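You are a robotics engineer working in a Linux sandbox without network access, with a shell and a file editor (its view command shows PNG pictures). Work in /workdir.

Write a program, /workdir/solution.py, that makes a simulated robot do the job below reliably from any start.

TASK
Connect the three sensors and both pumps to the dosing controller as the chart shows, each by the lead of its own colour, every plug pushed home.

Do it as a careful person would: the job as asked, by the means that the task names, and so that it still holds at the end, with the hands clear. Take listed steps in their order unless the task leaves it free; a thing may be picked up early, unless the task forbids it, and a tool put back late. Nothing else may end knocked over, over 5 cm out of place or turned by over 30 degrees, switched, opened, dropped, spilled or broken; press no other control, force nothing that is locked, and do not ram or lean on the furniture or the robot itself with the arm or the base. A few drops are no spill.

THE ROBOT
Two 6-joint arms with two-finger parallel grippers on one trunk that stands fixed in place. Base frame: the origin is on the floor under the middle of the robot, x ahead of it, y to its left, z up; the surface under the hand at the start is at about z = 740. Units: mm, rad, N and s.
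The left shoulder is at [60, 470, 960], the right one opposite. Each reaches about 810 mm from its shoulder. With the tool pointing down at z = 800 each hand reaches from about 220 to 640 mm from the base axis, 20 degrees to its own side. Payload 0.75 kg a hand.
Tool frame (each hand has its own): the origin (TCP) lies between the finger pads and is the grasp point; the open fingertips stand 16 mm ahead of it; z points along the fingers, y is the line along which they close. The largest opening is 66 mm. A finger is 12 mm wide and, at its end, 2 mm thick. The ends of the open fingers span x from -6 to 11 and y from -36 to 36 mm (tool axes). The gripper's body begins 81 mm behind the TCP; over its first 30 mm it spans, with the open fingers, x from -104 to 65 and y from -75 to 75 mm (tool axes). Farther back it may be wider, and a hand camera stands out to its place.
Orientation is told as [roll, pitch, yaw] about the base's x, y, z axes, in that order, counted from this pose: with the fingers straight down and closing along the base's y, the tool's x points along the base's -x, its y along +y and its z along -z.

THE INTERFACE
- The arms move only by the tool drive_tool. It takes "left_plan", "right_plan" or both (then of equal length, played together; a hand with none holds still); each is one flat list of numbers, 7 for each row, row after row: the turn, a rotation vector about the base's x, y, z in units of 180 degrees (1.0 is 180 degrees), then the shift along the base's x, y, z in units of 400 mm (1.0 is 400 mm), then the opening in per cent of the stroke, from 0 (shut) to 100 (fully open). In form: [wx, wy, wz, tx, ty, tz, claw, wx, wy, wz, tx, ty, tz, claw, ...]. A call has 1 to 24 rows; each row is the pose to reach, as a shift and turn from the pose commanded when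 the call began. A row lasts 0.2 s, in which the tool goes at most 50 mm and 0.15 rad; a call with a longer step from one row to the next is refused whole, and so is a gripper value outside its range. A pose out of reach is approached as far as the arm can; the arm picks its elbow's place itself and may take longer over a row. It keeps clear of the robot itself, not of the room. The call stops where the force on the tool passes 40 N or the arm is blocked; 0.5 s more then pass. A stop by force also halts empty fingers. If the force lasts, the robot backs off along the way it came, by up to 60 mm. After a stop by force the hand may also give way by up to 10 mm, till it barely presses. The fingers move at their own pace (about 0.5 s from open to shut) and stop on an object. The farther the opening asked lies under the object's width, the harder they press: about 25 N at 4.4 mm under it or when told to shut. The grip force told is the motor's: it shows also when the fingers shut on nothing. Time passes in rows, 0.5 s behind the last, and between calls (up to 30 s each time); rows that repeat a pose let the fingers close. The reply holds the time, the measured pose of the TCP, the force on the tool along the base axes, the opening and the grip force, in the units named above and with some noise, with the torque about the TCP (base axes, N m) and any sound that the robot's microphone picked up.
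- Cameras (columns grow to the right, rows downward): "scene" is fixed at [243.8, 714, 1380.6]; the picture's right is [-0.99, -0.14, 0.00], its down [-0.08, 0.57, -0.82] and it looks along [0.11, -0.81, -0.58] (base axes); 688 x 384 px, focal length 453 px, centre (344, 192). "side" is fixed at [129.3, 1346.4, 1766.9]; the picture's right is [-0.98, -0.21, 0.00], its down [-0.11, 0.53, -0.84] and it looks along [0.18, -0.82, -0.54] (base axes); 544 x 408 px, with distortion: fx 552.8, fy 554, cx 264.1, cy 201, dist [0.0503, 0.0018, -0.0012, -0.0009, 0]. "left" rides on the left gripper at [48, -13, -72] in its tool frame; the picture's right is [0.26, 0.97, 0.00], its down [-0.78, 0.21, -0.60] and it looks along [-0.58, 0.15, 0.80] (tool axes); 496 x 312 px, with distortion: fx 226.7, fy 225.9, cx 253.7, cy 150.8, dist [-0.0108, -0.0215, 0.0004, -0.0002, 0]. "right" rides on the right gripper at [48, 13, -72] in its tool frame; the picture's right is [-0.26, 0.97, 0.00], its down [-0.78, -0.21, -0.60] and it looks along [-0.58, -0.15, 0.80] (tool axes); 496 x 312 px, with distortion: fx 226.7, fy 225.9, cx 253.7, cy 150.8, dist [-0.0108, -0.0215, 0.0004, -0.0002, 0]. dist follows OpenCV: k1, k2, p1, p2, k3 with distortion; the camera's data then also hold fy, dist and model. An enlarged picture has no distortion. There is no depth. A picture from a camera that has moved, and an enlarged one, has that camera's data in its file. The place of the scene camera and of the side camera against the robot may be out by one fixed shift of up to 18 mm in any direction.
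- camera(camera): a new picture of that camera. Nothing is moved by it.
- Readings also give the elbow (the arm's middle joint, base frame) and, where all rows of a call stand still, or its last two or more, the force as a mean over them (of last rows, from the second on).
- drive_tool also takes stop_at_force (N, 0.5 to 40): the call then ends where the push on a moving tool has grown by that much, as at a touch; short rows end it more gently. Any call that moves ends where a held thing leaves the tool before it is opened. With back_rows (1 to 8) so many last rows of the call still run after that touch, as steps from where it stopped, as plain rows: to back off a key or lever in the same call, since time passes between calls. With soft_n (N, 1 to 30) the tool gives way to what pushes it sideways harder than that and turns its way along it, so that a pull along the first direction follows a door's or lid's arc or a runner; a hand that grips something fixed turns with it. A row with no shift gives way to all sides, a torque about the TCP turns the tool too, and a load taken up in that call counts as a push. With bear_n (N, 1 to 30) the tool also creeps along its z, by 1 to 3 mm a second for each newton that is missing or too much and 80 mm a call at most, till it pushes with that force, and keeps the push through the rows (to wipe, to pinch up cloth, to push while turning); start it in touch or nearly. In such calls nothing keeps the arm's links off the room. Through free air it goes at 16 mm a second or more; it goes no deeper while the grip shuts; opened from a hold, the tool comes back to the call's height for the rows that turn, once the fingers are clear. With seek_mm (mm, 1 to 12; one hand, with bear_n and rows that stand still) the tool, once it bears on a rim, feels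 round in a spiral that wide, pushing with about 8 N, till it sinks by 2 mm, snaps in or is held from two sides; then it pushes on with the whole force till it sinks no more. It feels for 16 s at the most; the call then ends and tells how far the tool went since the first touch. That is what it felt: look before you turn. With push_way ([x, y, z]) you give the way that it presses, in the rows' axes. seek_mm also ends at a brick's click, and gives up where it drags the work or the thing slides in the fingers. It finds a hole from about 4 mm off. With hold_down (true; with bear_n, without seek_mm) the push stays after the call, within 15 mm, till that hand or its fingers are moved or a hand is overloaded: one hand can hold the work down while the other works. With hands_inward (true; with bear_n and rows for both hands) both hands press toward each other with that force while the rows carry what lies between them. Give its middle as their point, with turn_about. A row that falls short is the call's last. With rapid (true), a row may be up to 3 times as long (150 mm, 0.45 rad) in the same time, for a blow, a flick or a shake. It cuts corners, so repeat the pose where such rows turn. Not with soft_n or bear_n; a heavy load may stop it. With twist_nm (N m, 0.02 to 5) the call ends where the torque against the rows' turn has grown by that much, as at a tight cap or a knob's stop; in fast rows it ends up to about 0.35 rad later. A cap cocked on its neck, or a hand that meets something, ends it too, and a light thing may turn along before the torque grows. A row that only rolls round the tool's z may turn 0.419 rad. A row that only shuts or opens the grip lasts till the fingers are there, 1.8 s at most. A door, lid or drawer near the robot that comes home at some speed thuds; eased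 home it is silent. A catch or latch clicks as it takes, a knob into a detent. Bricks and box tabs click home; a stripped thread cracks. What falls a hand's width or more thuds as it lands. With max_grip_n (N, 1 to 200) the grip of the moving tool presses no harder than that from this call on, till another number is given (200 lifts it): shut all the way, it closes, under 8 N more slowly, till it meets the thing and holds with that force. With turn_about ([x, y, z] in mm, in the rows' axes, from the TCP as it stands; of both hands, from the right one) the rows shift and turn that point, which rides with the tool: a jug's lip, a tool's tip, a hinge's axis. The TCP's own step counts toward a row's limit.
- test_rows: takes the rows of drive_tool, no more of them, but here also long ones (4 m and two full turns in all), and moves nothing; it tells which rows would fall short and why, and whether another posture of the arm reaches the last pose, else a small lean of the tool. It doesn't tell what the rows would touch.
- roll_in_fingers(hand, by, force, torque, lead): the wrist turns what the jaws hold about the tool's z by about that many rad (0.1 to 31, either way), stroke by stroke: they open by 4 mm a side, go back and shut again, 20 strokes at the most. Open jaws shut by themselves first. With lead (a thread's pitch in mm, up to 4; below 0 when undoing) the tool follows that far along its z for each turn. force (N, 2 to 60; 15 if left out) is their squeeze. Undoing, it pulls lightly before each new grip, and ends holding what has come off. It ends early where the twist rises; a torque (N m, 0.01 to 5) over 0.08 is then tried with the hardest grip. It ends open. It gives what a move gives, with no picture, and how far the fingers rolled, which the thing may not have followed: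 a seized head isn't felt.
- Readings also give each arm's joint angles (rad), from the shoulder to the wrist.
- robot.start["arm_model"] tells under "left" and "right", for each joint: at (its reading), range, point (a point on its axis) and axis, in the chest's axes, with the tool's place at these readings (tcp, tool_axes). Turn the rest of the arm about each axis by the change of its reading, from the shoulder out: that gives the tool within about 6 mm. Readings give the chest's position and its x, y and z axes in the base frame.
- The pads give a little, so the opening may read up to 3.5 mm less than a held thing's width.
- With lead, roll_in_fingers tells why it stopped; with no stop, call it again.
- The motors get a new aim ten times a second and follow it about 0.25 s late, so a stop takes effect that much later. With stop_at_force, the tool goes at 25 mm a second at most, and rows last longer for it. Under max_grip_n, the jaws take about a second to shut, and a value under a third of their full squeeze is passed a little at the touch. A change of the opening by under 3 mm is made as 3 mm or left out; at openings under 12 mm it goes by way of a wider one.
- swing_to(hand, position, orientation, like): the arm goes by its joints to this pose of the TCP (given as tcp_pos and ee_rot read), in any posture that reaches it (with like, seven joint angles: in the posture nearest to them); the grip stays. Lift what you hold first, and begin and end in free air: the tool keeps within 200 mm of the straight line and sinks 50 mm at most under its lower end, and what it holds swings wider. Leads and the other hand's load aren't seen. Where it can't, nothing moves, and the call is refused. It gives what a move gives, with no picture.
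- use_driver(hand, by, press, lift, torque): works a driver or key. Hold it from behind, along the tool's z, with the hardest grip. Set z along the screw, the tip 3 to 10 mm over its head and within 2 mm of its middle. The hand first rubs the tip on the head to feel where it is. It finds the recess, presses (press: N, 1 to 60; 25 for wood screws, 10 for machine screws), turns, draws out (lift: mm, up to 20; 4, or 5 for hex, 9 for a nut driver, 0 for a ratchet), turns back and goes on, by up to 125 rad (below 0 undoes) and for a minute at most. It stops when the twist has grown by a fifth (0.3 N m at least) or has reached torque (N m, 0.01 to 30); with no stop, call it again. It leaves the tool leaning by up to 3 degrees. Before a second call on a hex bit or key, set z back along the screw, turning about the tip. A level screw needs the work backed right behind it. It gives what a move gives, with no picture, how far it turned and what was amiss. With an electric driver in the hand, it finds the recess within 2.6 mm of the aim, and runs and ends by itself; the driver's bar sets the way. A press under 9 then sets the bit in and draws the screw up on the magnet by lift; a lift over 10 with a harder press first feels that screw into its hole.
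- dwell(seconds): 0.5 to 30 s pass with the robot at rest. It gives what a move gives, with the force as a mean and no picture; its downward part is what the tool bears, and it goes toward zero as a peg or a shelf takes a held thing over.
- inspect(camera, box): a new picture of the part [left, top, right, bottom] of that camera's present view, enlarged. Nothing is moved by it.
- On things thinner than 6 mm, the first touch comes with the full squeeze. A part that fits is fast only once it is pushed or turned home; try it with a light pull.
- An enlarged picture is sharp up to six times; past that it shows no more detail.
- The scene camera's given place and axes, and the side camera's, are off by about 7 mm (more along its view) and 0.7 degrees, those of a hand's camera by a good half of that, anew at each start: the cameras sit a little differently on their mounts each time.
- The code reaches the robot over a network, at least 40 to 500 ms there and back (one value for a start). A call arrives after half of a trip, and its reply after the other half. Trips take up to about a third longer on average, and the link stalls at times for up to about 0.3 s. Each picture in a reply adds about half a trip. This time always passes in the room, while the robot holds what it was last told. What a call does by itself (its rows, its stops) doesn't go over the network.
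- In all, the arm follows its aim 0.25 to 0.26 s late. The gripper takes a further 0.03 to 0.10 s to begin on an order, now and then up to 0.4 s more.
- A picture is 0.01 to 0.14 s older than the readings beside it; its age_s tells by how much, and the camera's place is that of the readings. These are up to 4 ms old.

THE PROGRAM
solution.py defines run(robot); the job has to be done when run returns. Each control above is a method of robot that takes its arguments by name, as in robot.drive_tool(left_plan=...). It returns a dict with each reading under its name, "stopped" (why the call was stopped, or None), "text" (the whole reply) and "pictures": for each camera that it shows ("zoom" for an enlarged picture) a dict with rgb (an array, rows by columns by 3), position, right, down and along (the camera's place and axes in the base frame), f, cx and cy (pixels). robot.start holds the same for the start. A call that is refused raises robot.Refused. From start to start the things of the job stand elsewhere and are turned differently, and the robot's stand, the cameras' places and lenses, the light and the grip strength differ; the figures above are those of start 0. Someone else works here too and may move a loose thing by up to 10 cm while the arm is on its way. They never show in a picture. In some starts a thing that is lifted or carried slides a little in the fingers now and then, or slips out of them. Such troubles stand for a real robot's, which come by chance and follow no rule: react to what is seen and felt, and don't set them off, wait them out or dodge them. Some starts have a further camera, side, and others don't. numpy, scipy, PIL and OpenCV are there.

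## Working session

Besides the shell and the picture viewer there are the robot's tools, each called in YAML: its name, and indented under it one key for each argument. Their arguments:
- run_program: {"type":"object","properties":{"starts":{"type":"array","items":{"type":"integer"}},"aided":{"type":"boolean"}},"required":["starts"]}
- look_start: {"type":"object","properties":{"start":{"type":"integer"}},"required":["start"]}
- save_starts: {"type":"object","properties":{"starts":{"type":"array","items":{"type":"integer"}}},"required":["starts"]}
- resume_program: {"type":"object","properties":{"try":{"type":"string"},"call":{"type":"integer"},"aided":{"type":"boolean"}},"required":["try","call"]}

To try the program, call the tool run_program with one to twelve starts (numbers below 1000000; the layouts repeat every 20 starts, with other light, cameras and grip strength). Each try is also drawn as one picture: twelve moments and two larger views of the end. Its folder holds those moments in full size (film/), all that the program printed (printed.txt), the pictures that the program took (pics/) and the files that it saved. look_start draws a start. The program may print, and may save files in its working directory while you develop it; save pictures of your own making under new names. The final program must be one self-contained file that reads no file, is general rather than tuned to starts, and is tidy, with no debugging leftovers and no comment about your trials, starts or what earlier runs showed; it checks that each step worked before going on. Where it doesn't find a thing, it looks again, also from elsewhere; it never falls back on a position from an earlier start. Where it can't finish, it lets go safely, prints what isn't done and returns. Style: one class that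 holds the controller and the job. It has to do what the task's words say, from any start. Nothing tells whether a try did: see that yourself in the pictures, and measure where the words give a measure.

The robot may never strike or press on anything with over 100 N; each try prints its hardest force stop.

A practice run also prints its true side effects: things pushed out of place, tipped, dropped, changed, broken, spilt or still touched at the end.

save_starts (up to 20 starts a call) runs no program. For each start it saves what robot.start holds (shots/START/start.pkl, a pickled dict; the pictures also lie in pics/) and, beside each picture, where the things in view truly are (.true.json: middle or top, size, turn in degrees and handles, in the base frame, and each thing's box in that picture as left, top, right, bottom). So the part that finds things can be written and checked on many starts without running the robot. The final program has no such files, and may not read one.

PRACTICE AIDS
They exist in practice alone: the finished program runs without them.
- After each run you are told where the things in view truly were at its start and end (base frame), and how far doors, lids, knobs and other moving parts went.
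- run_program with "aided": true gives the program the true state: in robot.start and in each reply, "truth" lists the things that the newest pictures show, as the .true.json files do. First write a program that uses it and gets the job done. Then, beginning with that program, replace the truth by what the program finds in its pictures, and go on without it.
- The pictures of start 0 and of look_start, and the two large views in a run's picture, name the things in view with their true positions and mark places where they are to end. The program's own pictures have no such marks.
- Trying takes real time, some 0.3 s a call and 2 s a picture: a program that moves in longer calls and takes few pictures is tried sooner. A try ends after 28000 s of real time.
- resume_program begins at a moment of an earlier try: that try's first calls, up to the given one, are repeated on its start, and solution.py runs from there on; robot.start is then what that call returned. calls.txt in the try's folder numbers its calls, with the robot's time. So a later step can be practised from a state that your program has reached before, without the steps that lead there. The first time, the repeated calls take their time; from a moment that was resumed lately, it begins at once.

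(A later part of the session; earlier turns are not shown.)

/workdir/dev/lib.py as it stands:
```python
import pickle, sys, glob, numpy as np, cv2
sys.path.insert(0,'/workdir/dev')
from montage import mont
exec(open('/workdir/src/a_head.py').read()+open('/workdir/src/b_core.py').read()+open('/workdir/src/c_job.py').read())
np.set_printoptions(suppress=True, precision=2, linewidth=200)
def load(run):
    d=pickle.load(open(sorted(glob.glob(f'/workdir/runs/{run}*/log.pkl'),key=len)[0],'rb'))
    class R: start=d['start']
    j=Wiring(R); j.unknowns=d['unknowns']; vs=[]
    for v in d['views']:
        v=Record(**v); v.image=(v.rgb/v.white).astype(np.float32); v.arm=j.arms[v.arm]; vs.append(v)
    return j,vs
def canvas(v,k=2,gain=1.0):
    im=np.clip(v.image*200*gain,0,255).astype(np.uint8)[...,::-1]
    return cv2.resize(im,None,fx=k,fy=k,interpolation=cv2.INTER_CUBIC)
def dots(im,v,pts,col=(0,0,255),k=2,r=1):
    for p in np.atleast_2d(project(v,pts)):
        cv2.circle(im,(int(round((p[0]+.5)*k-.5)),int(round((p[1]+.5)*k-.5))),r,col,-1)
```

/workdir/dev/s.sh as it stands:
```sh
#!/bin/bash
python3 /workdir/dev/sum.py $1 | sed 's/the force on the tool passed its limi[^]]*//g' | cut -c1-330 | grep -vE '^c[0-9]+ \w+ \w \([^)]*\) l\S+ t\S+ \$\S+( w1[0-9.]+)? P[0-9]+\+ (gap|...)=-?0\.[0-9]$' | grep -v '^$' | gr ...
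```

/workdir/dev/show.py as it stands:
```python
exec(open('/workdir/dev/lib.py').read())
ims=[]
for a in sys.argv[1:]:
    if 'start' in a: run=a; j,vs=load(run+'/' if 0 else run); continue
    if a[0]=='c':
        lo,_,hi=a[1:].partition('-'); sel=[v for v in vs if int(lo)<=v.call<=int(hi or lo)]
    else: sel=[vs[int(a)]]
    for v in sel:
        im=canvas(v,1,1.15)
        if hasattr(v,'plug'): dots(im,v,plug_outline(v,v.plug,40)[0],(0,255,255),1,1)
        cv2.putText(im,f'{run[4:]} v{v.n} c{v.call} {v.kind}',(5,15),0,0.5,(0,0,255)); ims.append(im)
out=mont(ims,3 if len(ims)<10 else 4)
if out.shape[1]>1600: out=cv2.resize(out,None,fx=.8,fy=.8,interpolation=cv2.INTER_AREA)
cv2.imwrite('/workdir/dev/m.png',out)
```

run_program:
  starts: [164,165,166,169,170,172,173,175,176,177,178,179]

```text
start 164: the program ran to its end; ended at 559 s after 412 calls; force stops 0; side effects: none; picture: runs/045_start164/film.png
truly, at the start (base frame, mm): blue lead middle [313.0, 72.0, 745.0]; blue plug middle [207.0, -18.0, 747.0], turned 52.0 degrees; blue plug middle [239.0, -42.0, 747.0], turned 40.0 degrees; yellow lead middle [255.0, 273.0, 743.0]; yellow plug middle [304.0, 142.0, 747.0], turned -63.0 degrees; yellow plug middle [339.0, 162.0, 747.0], turned -64.0 degrees; green lead middle [440.0, 132.0, 743.0]; green plug middle [380.0, 17.0, 747.0], turned -113.0 degrees; green plug middle [411.0, -7.0, 747.0], turned 83.0 degrees; purple lead middle [389.0, -283.0, 743.0]; purple plug middle [381.0, -145.0, 747.0], turned -16.0 degrees; purple plug middle [421.0, -149.0, 747.0], turned 23.0 degrees; red lead middle [379.0, -216.0, 743.0]; red plug middle [355.0, -83.0, 747.0], turned -175.0 degrees; red plug middle [394.0, -79.0, 747.0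], turned 178.0 degrees
truly, at the end (base frame, mm): blue lead middle [346.0, 228.0, 763.0]; blue plug middle [468.0, 100.0, 785.0], turned -87.0 degrees; blue plug middle [468.0, 325.0, 785.0], turned -87.0 degrees; yellow lead middle [342.0, 159.0, 762.0]; yellow plug middle [468.0, 55.0, 785.0], turned 90.0 degrees; yellow plug middle [468.0, 262.0, 785.0], turned 103.0 degrees; green lead middle [416.0, 133.0, 762.0]; green plug middle [468.0, 10.0, 785.0], turned 92.0 degrees; green plug middle [468.0, 199.0, 785.0], turned 102.0 degrees; purple lead middle [337.0, -129.0, 762.0]; purple plug middle [466.0, -50.0, 785.0], turned 89.0 degrees; purple plug middle [466.0, -210.0, 785.0], turned -164.0 degrees; red lead middle [355.0, -207.0, 768.0]; red plug middle [465.0, -100.0, 786.0], turned -166.0 degrees; red plug middle [466.0, -305.0, 785.0], turned -93.0 degrees
all ten plugs are home

start 165: the program ran to its end; ended at 629 s after 412 calls; force stops 1, the hardest at 40 N; side effects: none; picture: runs/045_start165/film.png
truly, at the start (base frame, mm): blue lead middle [298.0, 221.0, 743.0]; blue plug middle [276.0, 85.0, 747.0], turned -170.0 degrees; blue plug middle [316.0, 81.0, 747.0], turned 101.0 degrees; yellow lead middle [380.0, 314.0, 743.0]; yellow plug middle [332.0, 184.0, 747.0], turned -88.0 degrees; yellow plug middle [371.0, 175.0, 747.0], turned -73.0 degrees; green lead middle [460.0, 185.0, 743.0]; green plug middle [419.0, 56.0, 747.0], turned -134.0 degrees; green plug middle [457.0, 43.0, 747.0], turned 87.0 degrees; purple lead middle [385.0, -249.0, 743.0]; purple plug middle [339.0, -119.0, 747.0], turned -21.0 degrees; purple plug middle [379.0, -112.0, 747.0], turned 5.0 degrees; red lead middle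 [406.0, -141.0, 743.0]; red plug middle [367.0, -8.0, 747.0], turned 120.0 degrees; red plug middle [405.0, -21.0, 747.0], turned 20.0 degrees
truly, at the end (base frame, mm): blue lead middle [393.0, 260.0, 763.0]; blue plug middle [518.0, 150.0, 785.0], turned -21.0 degrees; blue plug middle [518.0, 375.0, 785.0], turned -90.0 degrees; yellow lead middle [392.0, 206.0, 763.0]; yellow plug middle [518.0, 105.0, 785.0], turned 93.0 degrees; yellow plug middle [518.0, 312.0, 785.0], turned 91.0 degrees; green lead middle [442.0, 209.0, 772.0]; green plug middle [518.0, 60.0, 785.0], turned 93.0 degrees; green plug middle [518.0, 249.0, 785.0], turned 104.0 degrees; purple lead middle [387.0, -82.0, 761.0]; purple plug middle [516.0, -1.0, 785.0], turned 93.0 degrees; purple plug middle [516.0, -160.0, 785.0], turned -82.0 degrees; red lead middle [449.0, -192.0, 766.0]; red plug middle [516.0, -50.0, 785.0], turned 97.0 degrees; red plug middle [516.0, -255.0, 785.0], turned -151.0 degrees
all ten plugs are home

start 166: the program ran to its end; ended at 607 s after 464 calls; force stops 9, the hardest at 40 N; side effects: none; picture: runs/045_start166/film.png
truly, at the start (base frame, mm): blue lead middle [441.0, 344.0, 743.0]; blue plug middle [412.0, 207.0, 747.0], turned -120.0 degrees; blue plug middle [452.0, 205.0, 747.0], turned -82.0 degrees; yellow lead middle [289.0, 238.0, 743.0]; yellow plug middle [318.0, 101.0, 747.0], turned -55.0 degrees; yellow plug middle [356.0, 115.0, 747.0], turned -40.0 degrees; green lead middle [469.0, 188.0, 743.0]; green plug middle [450.0, 56.0, 747.0], turned -117.0 degrees; green plug middle [489.0, 47.0, 747.0], turned 23.0 degrees; purple lead middle [268.0, -187.0, 743.0]; purple plug middle [335.0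, -69.0, 747.0], turned -123.0 degrees; purple plug middle [367.0, -91.0, 747.0], turned 52.0 degrees; red lead middle [313.0, -99.0, 744.0]; red plug middle [362.0, 25.0, 747.0], turned -86.0 degrees; red plug middle [401.0, 11.0, 747.0], turned 61.0 degrees
truly, at the end (base frame, mm): blue lead middle [406.0, 247.0, 763.0]; blue plug middle [518.0, 150.0, 785.0], turned -109.0 degrees; blue plug middle [518.0, 375.0, 785.0], turned -90.0 degrees; yellow lead middle [391.0, 211.0, 765.0]; yellow plug middle [518.0, 105.0, 785.0], turned -58.0 degrees; yellow plug middle [518.0, 312.0, 785.0], turned -91.0 degrees; green lead middle [397.0, 189.0, 761.0]; green plug middle [518.0, 60.0, 785.0], turned 91.0 degrees; green plug middle [518.0, 249.0, 785.0], turned -98.0 degrees; purple lead middle [388.0, -80.0, 759.0]; purple plug middle [515.0, 1.0, 785.0], turned 88.0 degrees; purple plug middle [516.0, -160.0, 785.0], turned -67.0 degrees; red lead middle [391.0, -152.0, 762.0]; red plug middle [516.0, -50.0, 785.0], turned 90.0 degrees; red plug middle [516.0, -255.0, 785.0], turned -68.0 degrees
all ten plugs are home

start 169: the program ran to its end; ended at 530 s after 379 calls; force stops 0; side effects: none; picture: runs/045_start169/film.png
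truly, at the start (base frame, mm): blue lead middle [338.0, 195.0, 747.0]; blue plug middle [254.0, 85.0, 747.0], turned 55.0 degrees; blue plug middle [289.0, 66.0, 747.0], turned -107.0 degrees; yellow lead middle [323.0, 278.0, 743.0]; yellow plug middle [346.0, 141.0, 747.0], turned -167.0 degrees; yellow plug middle [383.0, 152.0, 747.0], turned -49.0 degrees; green lead middle [387.0, 148.0, 743.0]; green plug middle [434.0, 15.0, 747.0], turned -161.0 degrees; green plug middle [468.0, 36.0, 747.0], turned -122.0 degrees; purple lead middle [278.0, -158.0, 743.0]; purple plug middle [325.0, -29.0, 747.0], turned -60.0 degrees; purple plug middle [360.0, -48.0, 747.0], turned -52.0 degrees; red lead middle [403.0, -252.0, 743.0]; red plug middle [446.0, -122.0, 747.0], turned -120.0 degrees; red plug middle [482.0, -140.0, 747.0], turned -127.0 degrees
truly, at the end (base frame, mm): blue lead middle [403.0, 217.0, 782.0]; blue plug middle [518.0, 100.0, 785.0], turned -96.0 degrees; blue plug middle [518.0, 325.0, 785.0], turned -90.0 degrees; yellow lead middle [393.0, 162.0, 759.0]; yellow plug middle [518.0, 55.0, 785.0], turned 89.0 degrees; yellow plug middle [518.0, 262.0, 785.0], turned -96.0 degrees; green lead middle [401.0, 138.0, 759.0]; green plug middle [518.0, 10.0, 785.0], turned 90.0 degrees; green plug middle [518.0, 199.0, 785.0], turned -107.0 degrees; purple lead middle [387.0, -132.0, 762.0]; purple plug middle [516.0, -50.0, 785.0], turned 87.0 degrees; purple plug middle [516.0, -210.0, 785.0], turned -84.0 degrees; red lead middle [392.0, -204.0, 761.0]; red plug middle [516.0, -100.0, 785.0], turned -60.0 degrees; red plug middle [516.0, -305.0, 785.0], turned -79.0 degrees
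all ten plugs are home

start 170: the program ran to its end; ended at 625 s after 385 calls; force stops 0; side effects: none; picture: runs/045_start170/film.png
truly, at the start (base frame, mm): blue lead middle [303.0, 260.0, 743.0]; blue plug middle [246.0, 132.0, 747.0], turned 100.0 degrees; blue plug middle [279.0, 123.0, 747.0], turned -104.0 degrees; yellow lead middle [318.0, 164.0, 744.0]; yellow plug middle [321.0, 22.0, 747.0], turned 134.0 degrees; yellow plug middle [361.0, 36.0, 747.0], turned -50.0 degrees; green lead middle [490.0, 244.0, 743.0]; green plug middle [434.0, 124.0, 747.0], turned -123.0 degrees; green plug middle [468.0, 104.0, 747.0], turned 84.0 degrees; purple lead middle [270.0, -246.0, 743.0]; purple plug middle [325.0, -120.0, 747.0], turned -61.0 degrees; purple plug middle [359.0, -141.0, 747.0], turned -55.0 degrees; red lead middle [500.0, -148.0, 743.0]; red plug middle [450.0, -33.0, 747.0], turned 177.0 degrees; red plug middle [483.0, -9.0, 747.0], turned 103.0 degrees
truly, at the end (base frame, mm): blue lead middle [421.0, 223.0, 760.0]; blue plug middle [518.0, 100.0, 785.0], turned -38.0 degrees; blue plug middle [518.0, 325.0, 785.0], turned 78.0 degrees; yellow lead middle [456.0, 193.0, 763.0]; yellow plug middle [518.0, 55.0, 785.0], turned 90.0 degrees; yellow plug middle [518.0, 262.0, 785.0], turned 30.0 degrees; green lead middle [458.0, 172.0, 778.0]; green plug middle [518.0, 11.0, 785.0], turned 89.0 degrees; green plug middle [518.0, 199.0, 785.0], turned 103.0 degrees; purple lead middle [387.0, -131.0, 762.0]; purple plug middle [516.0, -50.0, 785.0], turned 95.0 degrees; purple plug middle [516.0, -210.0, 785.0], turned 179.0 degrees; red lead middle [422.0, -211.0, 769.0]; red plug middle [516.0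, -100.0, 785.0], turned 96.0 degrees; red plug middle [516.0, -305.0, 786.0], turned -139.0 degrees
all ten plugs are home

start 172: the program ran to its end; ended at 530 s after 391 calls; force stops 0; side effects: none; picture: runs/045_start172/film.png
truly, at the start (base frame, mm): blue lead middle [311.0, 144.0, 743.0]; blue plug middle [266.0, 12.0, 747.0], turned -126.0 degrees; blue plug middle [305.0, 4.0, 747.0], turned -118.0 degrees; yellow lead middle [336.0, 255.0, 744.0]; yellow plug middle [350.0, 118.0, 747.0], turned -78.0 degrees; yellow plug middle [387.0, 125.0, 747.0], turned 7.0 degrees; green lead middle [388.0, 155.0, 744.0]; green plug middle [419.0, 20.0, 747.0], turned 33.0 degrees; green plug middle [457.0, 33.0, 747.0], turned 18.0 degrees; purple lead middle [315.0, -228.0, 743.0]; purple plug middle [318.0, -91.0, 747.0], turned 82.0 degrees; purple plug middle [357.0, -96.0, 747.0], turned -102.0 degrees; red lead middle [360.0, -190.0, 743.0]; red plug middle [413.0, -64.0, 747.0], turned 9.0 degrees; red plug middle [447.0, -84.0, 747.0], turned -2.0 degrees
truly, at the end (base frame, mm): blue lead middle [403.0, 207.0, 760.0]; blue plug middle [518.0, 100.0, 785.0], turned 91.0 degrees; blue plug middle [518.0, 325.0, 785.0], turned 1.0 degrees; yellow lead middle [399.0, 174.0, 772.0]; yellow plug middle [518.0, 55.0, 785.0], turned 91.0 degrees; yellow plug middle [518.0, 262.0, 785.0], turned -121.0 degrees; green lead middle [400.0, 138.0, 762.0]; green plug middle [518.0, 10.0, 785.0], turned 90.0 degrees; green plug middle [518.0, 199.0, 785.0], turned -102.0 degrees; purple lead middle [387.0, -133.0, 761.0]; purple plug middle [516.0, -50.0, 785.0], turned 91.0 degrees; purple plug middle [516.0, -210.0,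 785.0], turned -176.0 degrees; red lead middle [391.0, -202.0, 763.0]; red plug middle [516.0, -100.0, 785.0], turned 94.0 degrees; red plug middle [516.0, -305.0, 785.0], turned 175.0 degrees
all ten plugs are home

start 173: the program ran to its end; ended at 603 s after 473 calls; force stops 0; side effects: none; picture: runs/045_start173/film.png
truly, at the start (base frame, mm): blue lead middle [217.0, 21.0, 744.0]; blue plug middle [185.0, -118.0, 747.0], turned 48.0 degrees; blue plug middle [225.0, -114.0, 747.0], turned -49.0 degrees; yellow lead middle [249.0, 47.0, 743.0]; yellow plug middle [302.0, -79.0, 747.0], turned -56.0 degrees; yellow plug middle [338.0, -63.0, 747.0], turned 90.0 degrees; green lead middle [442.0, 146.0, 743.0]; green plug middle [390.0, 23.0, 747.0], turned -128.0 degrees; green plug middle [426.0, 5.0, 747.0], turned 83.0 degrees; purple lead middle [355.0, -374.0, 744.0]; purple plug middle [292.0, -253.0, 747.0], turned -69.0 degrees; purple plug middle [328.0, -238.0, 747.0], turned 154.0 degrees; red lead middle [363.0, -259.0, 744.0]; red plug middle [398.0, -125.0, 747.0], turned -4.0 degrees; red plug middle [435.0, -142.0, 747.0], turned -108.0 degrees
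truly, at the end (base frame, mm): blue lead middle [353.0, 101.0, 777.0]; blue plug middle [468.0, 0.0, 785.0], turned 89.0 degrees; blue plug middle [468.0, 225.0, 785.0], turned 22.0 degrees; yellow lead middle [370.0, 85.0, 776.0]; yellow plug middle [468.0, -45.0, 785.0], turned -91.0 degrees; yellow plug middle [468.0, 162.0, 785.0], turned -106.0 degrees; green lead middle [386.0, 47.0, 783.0]; green plug middle [468.0, -90.0, 785.0], turned 90.0 degrees; green plug middle [468.0, 99.0, 785.0], turned -97.0 degrees; purple lead middle [337.0, -235.0, 761.0]; purple plug middle [465.0, -150.0, 786.0], turned 169.0 degrees; purple plug middle [466.0, -310.0, 785.0], turned -94.0 degrees; red lead middle [344.0, -313.0, 760.0]; red plug middle [466.0, -200.0, 785.0], turned -103.0 degrees; red plug middle [465.0, -405.0, 786.0], turned -170.0 degrees
connect: the plug has turned too far in the fingers
all ten plugs are home

start 175: the program ran to its end; ended at 660 s after 448 calls; force stops 1, the hardest at 40 N; side effects: none; picture: runs/045_start175/film.png
truly, at the start (base frame, mm): blue lead middle [342.0, 59.0, 746.0]; blue plug middle [252.0, -43.0, 747.0], turned -131.0 degrees; blue plug middle [284.0, -66.0, 747.0], turned 62.0 degrees; yellow lead middle [298.0, 180.0, 743.0]; yellow plug middle [301.0, 41.0, 747.0], turned -166.0 degrees; yellow plug middle [341.0, 47.0, 747.0], turned -51.0 degrees; green lead middle [498.0, 176.0, 743.0]; green plug middle [447.0, 57.0, 747.0], turned -108.0 degrees; green plug middle [480.0, 35.0, 747.0], turned 88.0 degrees; purple lead middle [354.0, -258.0, 743.0]; purple plug middle [330.0, -123.0, 747.0], turned -31.0 degrees; purple plug middle [370.0, -122.0, 747.0], turned -22.0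 degrees; red lead middle [414.0, -168.0, 743.0]; red plug middle [384.0, -32.0, 747.0], turned 94.0 degrees; red plug middle [424.0, -36.0, 747.0], turned 71.0 degrees
truly, at the end (base frame, mm): blue lead middle [400.0, 199.0, 776.0]; blue plug middle [518.0, 100.0, 785.0], turned -34.0 degrees; blue plug middle [518.0, 325.0, 785.0], turned 88.0 degrees; yellow lead middle [392.0, 164.0, 761.0]; yellow plug middle [518.0, 55.0, 785.0], turned 90.0 degrees; yellow plug middle [518.0, 262.0, 785.0], turned -116.0 degrees; green lead middle [397.0, 90.0, 759.0]; green plug middle [518.0, 10.0, 785.0], turned 90.0 degrees; green plug middle [518.0, 199.0, 785.0], turned -66.0 degrees; purple lead middle [387.0, -133.0, 763.0]; purple plug middle [516.0, -50.0, 785.0], turned 91.0 degrees; purple plug middle [516.0, -210.0, 785.0], turned -102.0 degrees; red lead middle [456.0, -232.0, 766.0]; red plug middle [516.0, -100.0, 785.0], turned -136.0 degrees; red plug middle [516.0, -305.0, 785.0], turned -91.0 degrees
connect: something is in the way of the fingers
connect: the plug has turned too far in the fingers
all ten plugs are home

start 176: the program ran to its end; ended at 614 s after 408 calls; force stops 0; side effects: none; picture: runs/045_start176/film.png
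truly, at the start (base frame, mm): blue lead middle [294.0, 245.0, 743.0]; blue plug middle [204.0, 138.0, 747.0], turned -148.0 degrees; blue plug middle [238.0, 117.0, 747.0], turned -119.0 degrees; yellow lead middle [369.0, 136.0, 743.0]; yellow plug middle [356.0, -2.0, 747.0], turned 101.0 degrees; yellow plug middle [396.0, 1.0, 747.0], turned 92.0 degrees; green lead middle [411.0, 275.0, 743.0]; green plug middle [383.0, 144.0, 747.0], turned 82.0 degrees; green plug middle [422.0, 133.0, 747.0], turned 93.0 degrees; purple lead middle [235.0, -115.0, 743.0]; purple plug middle [256.0, 21.0, 747.0], turned -50.0 degrees; purple plug middle [294.0, 9.0, 747.0], turned -41.0 degrees; red lead middle [367.0, -286.0, 743.0]; red plug middle [407.0, -155.0, 747.0], turned -118.0 degrees; red plug middle [443.0, -172.0, 747.0], turned -125.0 degrees
truly, at the end (base frame, mm): blue lead middle [344.0, 211.0, 764.0]; blue plug middle [468.0, 100.0, 785.0], turned -74.0 degrees; blue plug middle [468.0, 325.0, 785.0], turned -88.0 degrees; yellow lead middle [352.0, 187.0, 759.0]; yellow plug middle [468.0, 55.0, 785.0], turned -49.0 degrees; yellow plug middle [468.0, 262.0, 785.0], turned -96.0 degrees; green lead middle [340.0, 97.0, 761.0]; green plug middle [468.0, 10.0, 785.0], turned 92.0 degrees; green plug middle [468.0, 199.0, 785.0], turned -179.0 degrees; purple lead middle [337.0, -132.0, 762.0]; purple plug middle [466.0, -50.0, 785.0], turned -92.0 degrees; purple plug middle [466.0, -210.0, 785.0], turned -96.0 degrees; red lead middle [342.0, -207.0, 760.0]; red plug middle [466.0, -100.0, 785.0], turned -124.0 degrees; red plug middle [466.0, -305.0, 785.0], turned 50.0 degrees
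all ten plugs are home

start 177: the program ran to its end; ended at 635 s after 469 calls; force stops 1, the hardest at 40 N; side effects: none; picture: runs/045_start177/film.png
truly, at the start (base frame, mm): blue lead middle [236.0, 158.0, 743.0]; blue plug middle [204.0, 23.0, 747.0], turned -122.0 degrees; blue plug middle [244.0, 19.0, 747.0], turned -93.0 degrees; yellow lead middle [401.0, 144.0, 744.0]; yellow plug middle [295.0, 49.0, 747.0], turned 99.0 degrees; yellow plug middle [329.0, 29.0, 747.0], turned -166.0 degrees; green lead middle [423.0, 183.0, 744.0]; green plug middle [400.0, 44.0, 747.0], turned -87.0 degrees; green plug middle [442.0, 45.0, 747.0], turned 123.0 degrees; purple lead middle [359.0, -301.0, 743.0]; purple plug middle [296.0, -179.0, 747.0], turned -14.0 degrees; purple plug middle [334.0, -166.0, 747.0], turned -5.0 degrees; red lead middle [460.0, -173.0, 780.0]; red plug middle [393.0, -74.0, 747.0], turned 17.0 degrees; red plug middle [426.0, -52.0, 747.0], turned 63.0 degrees
truly, at the end (base frame, mm): blue lead middle [344.0, 214.0, 762.0]; blue plug middle [468.0, 100.0, 785.0], turned -36.0 degrees; blue plug middle [468.0, 325.0, 785.0], turned -91.0 degrees; yellow lead middle [386.0, 171.0, 757.0]; yellow plug middle [468.0, 55.0, 785.0], turned 101.0 degrees; yellow plug middle [468.0, 262.0, 785.0], turned 103.0 degrees; green lead middle [413.0, 151.0, 764.0]; green plug middle [468.0, 10.0, 785.0], turned 91.0 degrees; green plug middle [468.0, 199.0, 785.0], turned -179.0 degrees; purple lead middle [337.0, -133.0, 761.0]; purple plug middle [466.0, -50.0, 785.0], turned -154.0 degrees; purple plug middle [466.0, -210.0, 785.0], turned -76.0 degrees; red lead middle [393.0, -237.0, 764.0]; red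 plug middle [465.0, -101.0, 785.0], turned -176.0 degrees; red plug middle [466.0, -305.0, 785.0], turned 86.0 degrees
connect: the plug is no longer where it was
connect: the fingers hold 3.2 mm, not a plug
tug: the cord can't be gripped
all ten plugs are home

start 178: the program ran to its end; ended at 686 s after 390 calls; force stops 0; side effects: none; picture: runs/045_start178/film.png
truly, at the start (base frame, mm): blue lead middle [372.0, 262.0, 744.0]; blue plug middle [294.0, 147.0, 747.0], turned -151.0 degrees; blue plug middle [330.0, 129.0, 747.0], turned -112.0 degrees; yellow lead middle [312.0, 145.0, 745.0]; yellow plug middle [303.0, 7.0, 747.0], turned 103.0 degrees; yellow plug middle [343.0, 12.0, 747.0], turned 86.0 degrees; green lead middle [407.0, 140.0, 743.0]; green plug middle [413.0, 0.0, 747.0], turned -5.0 degrees; green plug middle [452.0, 8.0, 747.0], turned -91.0 degrees; purple lead middle [278.0, -309.0, 743.0]; purple plug middle [317.0, -177.0, 747.0], turned -57.0 degrees; purple plug middle [353.0, -194.0, 747.0], turned -48.0 degrees; red lead middle [508.0, -331.0, 743.0]; red plug middle [467.0, -212.0, 747.0], turned 160.0 degrees; red plug middle [502.0, -191.0, 747.0], turned 97.0 degrees
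truly, at the end (base frame, mm): blue lead middle [393.0, 164.0, 763.0]; blue plug middle [518.0, 50.0, 785.0], turned 91.0 degrees; blue plug middle [518.0, 275.0, 785.0], turned 91.0 degrees; yellow lead middle [450.0, 156.0, 775.0]; yellow plug middle [518.0, 5.0, 785.0], turned 90.0 degrees; yellow plug middle [518.0, 212.0, 785.0], turned 85.0 degrees; green lead middle [390.0, 55.0, 761.0]; green plug middle [518.0, -40.0, 785.0], turned 90.0 degrees; green plug middle [518.0, 149.0, 785.0], turned -100.0 degrees; purple lead middle [387.0, -188.0, 762.0]; purple plug middle [516.0, -100.0, 785.0], turned 94.0 degrees; purple plug middle [516.0, -260.0, 785.0], turned 163.0 degrees; red lead middle [394.0, -236.0, 762.0]; red plug middle [516.0, -150.0, 785.0], turned -33.0 degrees; red plug middle [516.0, -355.0, 785.0], turned -6.0 degrees
all ten plugs are home

start 179: the program ran to its end; ended at 896 s after 596 calls; force stops 2, the hardest at 40 N; side effects: none; picture: runs/045_start179/film.png
truly, at the start (base frame, mm): blue lead middle [304.0, 308.0, 743.0]; blue plug middle [282.0, 170.0, 747.0], turned -117.0 degrees; blue plug middle [322.0, 169.0, 747.0], turned -88.0 degrees; yellow lead middle [405.0, 217.0, 743.0]; yellow plug middle [355.0, 96.0, 747.0], turned -82.0 degrees; yellow plug middle [389.0, 76.0, 747.0], turned 74.0 degrees; green lead middle [458.0, 312.0, 743.0]; green plug middle [438.0, 173.0, 747.0], turned -102.0 degrees; green plug middle [478.0, 174.0, 747.0], turned -83.0 degrees; purple lead middle [416.0, -8.0, 743.0]; purple plug middle [459.0, 96.0, 747.0], turned 25.0 degrees; purple plug middle [499.0, 98.0, 747.0], turned 17.0 degrees; red lead middle [497.0, -107.0, 743.0]; red plug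 middle [460.0, 25.0, 747.0], turned 168.0 degrees; red plug middle [500.0, 30.0, 747.0], turned -134.0 degrees
truly, at the end (base frame, mm): blue lead middle [395.0, 253.0, 763.0]; blue plug middle [518.0, 150.0, 785.0], turned -107.0 degrees; blue plug middle [518.0, 375.0, 785.0], turned -87.0 degrees; yellow lead middle [402.0, 222.0, 766.0]; yellow plug middle [518.0, 105.0, 785.0], turned 53.0 degrees; yellow plug middle [518.0, 312.0, 785.0], turned 45.0 degrees; green lead middle [389.0, 154.0, 760.0]; green plug middle [518.0, 60.0, 785.0], turned 92.0 degrees; green plug middle [518.0, 249.0, 785.0], turned 110.0 degrees; purple lead middle [470.0, -94.0, 773.0]; purple plug middle [516.0, -160.0, 785.0], turned 91.0 degrees; purple plug middle [516.0, 0.0, 785.0], turned -89.0 degrees; red lead middle [457.0, -176.0, 762.0]; red plug middle [516.0, -50.0, 785.0], turned 90.0 degrees; red plug middle [515.0, -254.0, 786.0], turned -142.0 degrees
connect: something is in the way of the fingers
connect: stopped in row 10 (left hand): the force on the tool passed its limit at 40 N (the readings are from after the stop); the commanded pose is now the measured one
connect: the plug can't be made out between the fingers
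all ten plugs are home
```

```bash
cd /workdir; dev/s.sh 045 | cut -c1-260 | grep -A12 -E "start(166|177|179|175|173)" | head -70
```

```text
===== 045_start166
c298 rec r (367,29 h63 c0.0) l0 t22 $1.5 [!40N] P7+ gap=-0.5
c333 puc r (340,-64 h54 c0.0) l0 t22 $4.1 [!40N] [!40N] P7- [SHED c362] [!40N] [!40N] P9- [!40N] [!40N] P9- [SHED c400] [!40N] [!40N] P9+ gap=2.0 gap=2.3 [AGAIN c427 puc 2.3] w18.4 gap=0.1
END plugged 10 setbacks {} calls 465 t 606.7 wall 910 cpu 31
===== 045_start169
END plugged 10 setbacks {} calls 380 t 529.4 wall 772 cpu 35
===== 045_start170
END plugged 10 setbacks {} calls 386 t 624.4 wall 871 cpu 29
===== 045_start172
END plugged 10 setbacks {} calls 392 t 530.1 wall 819 cpu 28
===== 045_start173
c100 grd l (422,9 h-116 c0.0) l32 t27 $11.5 w15.4 P13- [SHED c142] [XX c153 t198.7 insert: the plug has turned too far in the fingers] [LAY c154 grd]
c399 blc N (184,-116 h-111 c0.0) None [TUG c399 bl(184,-116,746 h-111 q1.00 c0.0*)] [tug left [227.  -21.2 756.4] to [317.    8.8 756.4] length 104]
END plugged 10 setbacks {'green': 1, 'blue': 0.5} calls 474 t 603.4 wall 931 cpu 36
===== 045_start175
c98 grd l (482,37 h-123 c0.0) l32 t17 $9.6 [XX c106 t155.7 pick: something is in the way of the fingers]
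c110 grd l (483,37 h-123 c0.0) l32 t17 $11.6 w15.3 P16- [SHED c154] [XX c162 t240.8 insert: the plug has turned too far in the fingers] [LAY c163 grd]
c201 grc l (428,92 h-63 c0.0) l0 t22 $2.4 [!40N] P8+ gap=0.1
END plugged 10 setbacks {'green': 2} calls 449 t 659.9 wall 905 cpu 36
===== 045_start176
c202 yec l (356,4 h-97 c0.1) l0 t22 $2.1 [TUG c204 ye(356,4,747 h-97 q0.84 c0.8C*)] [tug left [360.8  44.  755. ] to [300.8 104.  755. ] length 40]
END plugged 10 setbacks {} calls 409 t 613.4 wall 795 cpu 31
===== 045_start177
c136 grd l (446,45 h-102 c0.0) l24 t-12 $17.3 w15.0 [LAY c147 grd]
c363 grd l (380,182 h137 c0.3) l-16 t22 $6.6 [XX c365 t498.7 close_look: the plug is no longer where it was]
c371 grd l (378,179 h-34 c1.0) l0 t12 $2.1 [!40N] [XX c381 t528.6 pick: the fingers hold 3.2 mm, not a plug]
c385 grd l (383,176 h-40 c1.1C) l-16 t32 $5.2 [TUG c385 gr(383,176,747 h-40 q0.49 c1.1C*)] [XX c387 t535.6 tug: the cord can't be gripped]
c389 grd l (383,177 h-40 c1.0C) l16 t32 $5.2 [LAY c402 grd]
c409 grd l (386,280 h46 c0.0) l0 t32 $1.5 P9+ gap=1.1 gap=-0.1
END plugged 10 setbacks {'green': 3.5} calls 470 t 634.8 wall 995 cpu 39
===== 045_start178
END plugged 10 setbacks {} calls 391 t 685.4 wall 907 cpu 29
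===== 045_start179
c204 pud l (501,96 h94 c0.0) l-24 t-12 $19.5 [LAY c216 pud]
c224 pud l (458,102 h51 c0.0) l-8 t22 $10.3 [LAY c235 pud]
c242 yec l (342,43 h-102 c0.0) l0 t22 $0.9 w14.8 [CAUGHT v59] [TUG c252 ye(342,42,747 h-103 q1.00 c1.0)] [tug left [351.5 112.4 755. ] to [291.5 172.4 755. ] length 72]
c336 pud r (323,-29 h-59 c0.0) l8 t22 $1.2 w18.2 [LAY c349 pud]
c356 pud r (431,-82 h3 c0.0) l0 t22 $0.8 [LAY c366 pud]
c373 pud r (330,-44 h-21 c0.0) l0 t22 $0.8 [XX c380 t587.2 pick: something is in the way of the fingers]
c453 bld l (326,178 h-103 c1.2C) l0 t22 $0.8 [TUG c456 bl(324,177,747 h-102 q0.61 c1.0C*)] [tug left [332.1 215.9 755. ] to [272.1 275.9 755. ] length 40] [!40N] [XX c467 t721.5 move: stopped in row 10 (left hand): ]
c471 bld l (316,207 h-93 c1.4C) l0 t32 $2.0 [!40N] [XX c483 t742.9 measure_held: the plug can't be made out between the fingers] [LAY c484 bld]
CHECK c520 t796.5 bld=-0.0 yed=2.7 [AGAIN c524 yed 2.7] yed=0.1 grd=0.1 blc=-0.2 yec=1.7 [AGAIN c547 yec 1.7] yec=0.2 grc=-0.2 puc=-0.4 rec=-0.4 pud=-0.0 red=-0.5
END plugged 10 setbacks {'purple': 1, 'blue': 2} calls 597 t 895.4 wall 1219 cpu 43
```

```bash
cd /workdir; awk '/PLAN c333/,/CHECK/' runs/045_start166/dbg.txt | grep -v "    move" | cut -c1-150 | grep -v "passed its limit" | head -80; python3 dev/show.py 045_start166 c340-445
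```

```text
PLAN c333 t430.7 puc right pu(340,-64,746 h54 q0.68 c0.0*) lean 0 tilt 22 cost 4.1
  close v78 pu(340,-62,746 h54 q0.68 c0.0*) 0 28
  jaws 0 -> 13.0 27.7
  held v80 q0.86 n1 change [-1.1  0.   3.2] [ 1.1 -1.8 -0.1]
 INSERT c343 puc roll 20
  rings v81 {'blc': 6, 'yec': 23, 'puc': 36} local [-0.5 -0.4  0.2] [-0.  0.  0.] row [533.8  63.9   1.5] 0.27
  rings v82 {'puc': 28} local [ 0.   0.1 -0.2] [ 0. -0.  0.] row [533.8  63.9   1.5] 0.27
  held v82 q0.74 n1 change [ 0.1 -0.   0.1] [-0.4 -0.4  0.3]
  push from [-3.  -0.1 -1.5] aim [0.  0.3]
   press c351 f0 want [3.5 0.  0.3] tip [ 2.4  0.  -0.4] F [-17.6, -17.9, 3.1]
   press c352 f6g want [5.4 0.  0. ] tip [ 4.3  0.1 -0.6] F [-24.5, -21.3, 4.6]
   press c353 f6g want [ 7.3  0.  -0.1] tip [ 5.1  0.1 -0.6] F [-22.9, -20.3, 5.8]
   press c354 f17g want [ 6.6  0.1 -0.4] tip [ 6.7  0.4 -0.4] F [-24.1, -14.4, 3.5]
   press c355 f17g want [ 8.2  0.3 -0.3] tip [ 6.8  0.3 -0.3] F [-10.1, -10.5, -0.1]
 ROCK c355
   press c359 f21g want [ 8.3  0.2 -0.2] tip [ 6.9  1.2 -2.5] F [-25.3, -7.6, -2.6]
   press c360 f25g want [ 8.4  0.9 -1.9] tip [ 7.4  0.9 -2.4] F [-9.3, -10.1, 0.8]
  PUSH False
 SHED c362
  rings v83 {'blc': 8, 'yec': 23, 'puc': 36} local [-0.4 -0.3  0.3] [-0. -0.  0.] row [533.8  64.1   1.5] 0.27
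  rings v84 {'puc': 17} local [ 0.2  0.4 -0.4] [0. 0. 0.] row [533.8  64.1   1.5] 0.27
  held v84 q0.79 n1 change [-0.6  0.   0.3] [-1.  -3.6 -0.4]
  push from [-3.  -0.4 -0.4] aim [0.  0.3]
   press c372 f0 want [3.5 0.  0.3] tip [ 1.7  0.2 -1.4] F [-18.2, -16.8, 2.3]
   press c373 f6g want [ 4.7  0.1 -0.4] tip [ 3.2  0.1 -1.1] F [-4.3, 0.7, 1.7]
   press c374 f6g want [ 6.2  0.  -0.3] tip [ 3.8  0.2 -1.5] F [-23.0, -18.9, 3.1]
   press c375 f10g want [ 6.8  0.1 -0.4] tip [ 5.3  0.3 -1.4] F [-16.8, -8.8, 2.9]
   press c376 f17g want [ 6.8  0.2 -1. ] tip [ 6.7  0.4 -1.4] F [-12.5, -0.1, 4.2]
   press c377 f17g want [ 8.2  0.3 -1.1] tip [ 7.   0.5 -1.4] F [-29.7, -18.3, 4.9]
 ROCK c377
   press c381 f21g want [ 8.5  0.4 -1. ] tip [ 6.7  0.8 -3.1] F [-8.1, -10.8, 0.2]
   press c382 f25g want [ 8.2  0.7 -2.4] tip [ 7.   1.1 -3.1] F [-31.6, -14.3, 3.3]
   press c383 f29g want [ 8.5  0.9 -2.5] tip [ 7.   0.9 -3.1] F [-9.7, -11.3, 0.0]
  PUSH False
  rings v85 {'grc': 14, 'puc': 8} local [-0.2  0.5  0.1] [ 0.2  0.  -0. ] row [533.8  64.1   1.5] 0.27
  held v85 q0.75 n1 change [-0.5  0.1  0.7] [-0.1 -3.2 -0.2]
  push from [-3.1  0.6  1.8] aim [0.8 1. ]
   press c390 f0 want [3.5 0.8 1. ] tip [ 1.9 -0.3  0.7] F [-14.8, -14.4, 1.7]
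   press c391 f6g want [4.9 0.4 0.9] tip [ 3.2  0.1 -0.3] F [-10.3, -5.8, 2.3]
   press c392 f6g want [6.2 0.5 0.5] tip [ 3.4  0.2 -0.3] F [-21.0, -16.1, 3.2]
   press c393 f3 want [5.4 1.1 1.6] tip [ 3.6  0.1 -0.3] F [-22.3, -19.3, 1.7]
   press c394 f14g want [6.6 0.5 0.5] tip [ 5.9  0.1 -0.6] F [-29.7, -19.9, 3.7]
   press c395 f21g want [ 7.4  0.2 -0.3] tip [ 8.2  0.3 -0.4] F [-6.3, 10.1, 4.3]
   press c396 f21g want [ 9.7  0.4 -0.1] tip [ 8.2  0.4 -0.3] F [-31.9, -14.7, 1.0]
   press c397 f25g want [ 9.7  0.5 -0. ] tip [ 8.1  0.1 -0.3] F [-16.0, -15.1, -0.8]
   press c398 f29g want [ 9.6  0.3 -0.1] tip [ 8.   0.1 -0.3] F [-16.4, -17.0, -0.1]
  PUSH False
 SHED c400
  rings v86 {'blc': 13, 'yec': 23, 'puc': 46} local [-0.3 -0.   0.2] [-0.  -0.   0.1] row [533.9  64.2   1.6] 0.28
  rings v87 {'puc': 21} local [ 0.1  0.4 -0.1] [0. 0. 0.] row [533.9  64.2   1.6] 0.28
  held v87 q0.74 n1 change [ 0.2 -0.  -0.4] [0.3 0.6 0.4]
  push from [-1.9 -0.8  0.3] aim [0.  0.3]
   press c410 f0 want [3.5 0.  0.3] tip [ 1.7 -0.1 -0.4] F [-19.0, -18.3, 2.1]
   press c411 f6g want [ 4.7 -0.   0. ] tip [ 3.2 -0.1 -0.2] F [-15.5, -10.3, 2.4]
   press c412 f6g want [ 6.2 -0.   0.1] tip [ 3.9  0.2 -0.3] F [-24.4, -19.6, 3.5]
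   press c413 f10g want [6.9 0.1 0.1] tip [ 5.3  0.2 -0.4] F [-28.8, -21.6, 2.7]
   press c414 f17g want [ 6.8  0.1 -0.3] tip [ 6.5 -0.  -0.5] F [-17.2, -4.3, 4.4]
   press c415 f17g want [ 8.  -0.  -0.3] tip [ 6.6 -0.  -0.6] F [-16.6, -4.4, 4.2]
 ROCK c415
   press c419 f21g want [ 8.1 -0.  -0.4] tip [ 8.   0.4 -1.4] F [-8.9, -10.0, 0.3]
  !! c420 t547.8 ['heard: snap']
   press c420 f21g want [ 9.5  0.3 -1.1] tip [ 9.6  0.4 -1.2] F [-31.8, -16.7, 3.3]
   press c421 f12g want [10.6  0.3 -1. ] tip [ 9.3  0.2 -1.4] F [-12.3, -12.9, 1.2]
  PUSH True
  jaws 30 -> 29.9 0.0
  rings v88 {'grc': 24, 'puc': 29} local [-0.3  0.2  0.3] [0.1 0.  0. ] row [533.9  64.2   1.7] 0.27
 HOME v88 puc 2.0 q0.75 ring 29 [-2.   0.1 -0.2] [-1.7  0.  -0.1]
  rings v89 {'grc': 23, 'puc': 28, 'rec': 22} local [-0.2 -0.2 -0.1] [ 0.  0. -0.] row [533.9  64.3   1.7] 0.28
 HOME v89 puc 2.3 q0.82 ring 28 [-2.5 -0.   0.1] [-2.8 -0.1 -0. ]
 AGAIN c427 puc 2.3 
  rings v90 {'puc': 17, 'rec': 9} local [-0.3 -0.3  0.1] [-0.   0.  -0.1] row [533.9  64.3   1.7] 0.28
  jaws 0 -> 18.4 28.0
   press c436 f12g want [ 8.7 -0.   0. ] tip [ 8.5 -0.6  0. ] F [-10.0, 3.4, 4.7]
   press c437 f15g want [ 9.5 -0.5  0. ] tip [ 9.  -0.5  0.1] F [-16.7, 10.8, 4.7]
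   press c438 f18g want [10.  -0.4  0.1] tip [ 9.4 -0.3 -0.1] F [-19.6, 11.6, 4.4]
  jaws 30 -> 30.2 0.1
  rings v91 {'grc': 21, 'puc': 21, 'rec': 19} local [-0.8 -0.1 -0.1] [ 0.   0.1 -0. ] row [534.   64.1   1.7] 0.29
 HOME v91 puc 0.1 q0.89 ring 21 [ 0.4  1.2 -0.1] [33.4 -0.2 -2.9]
CHECK c443 t579.8
```

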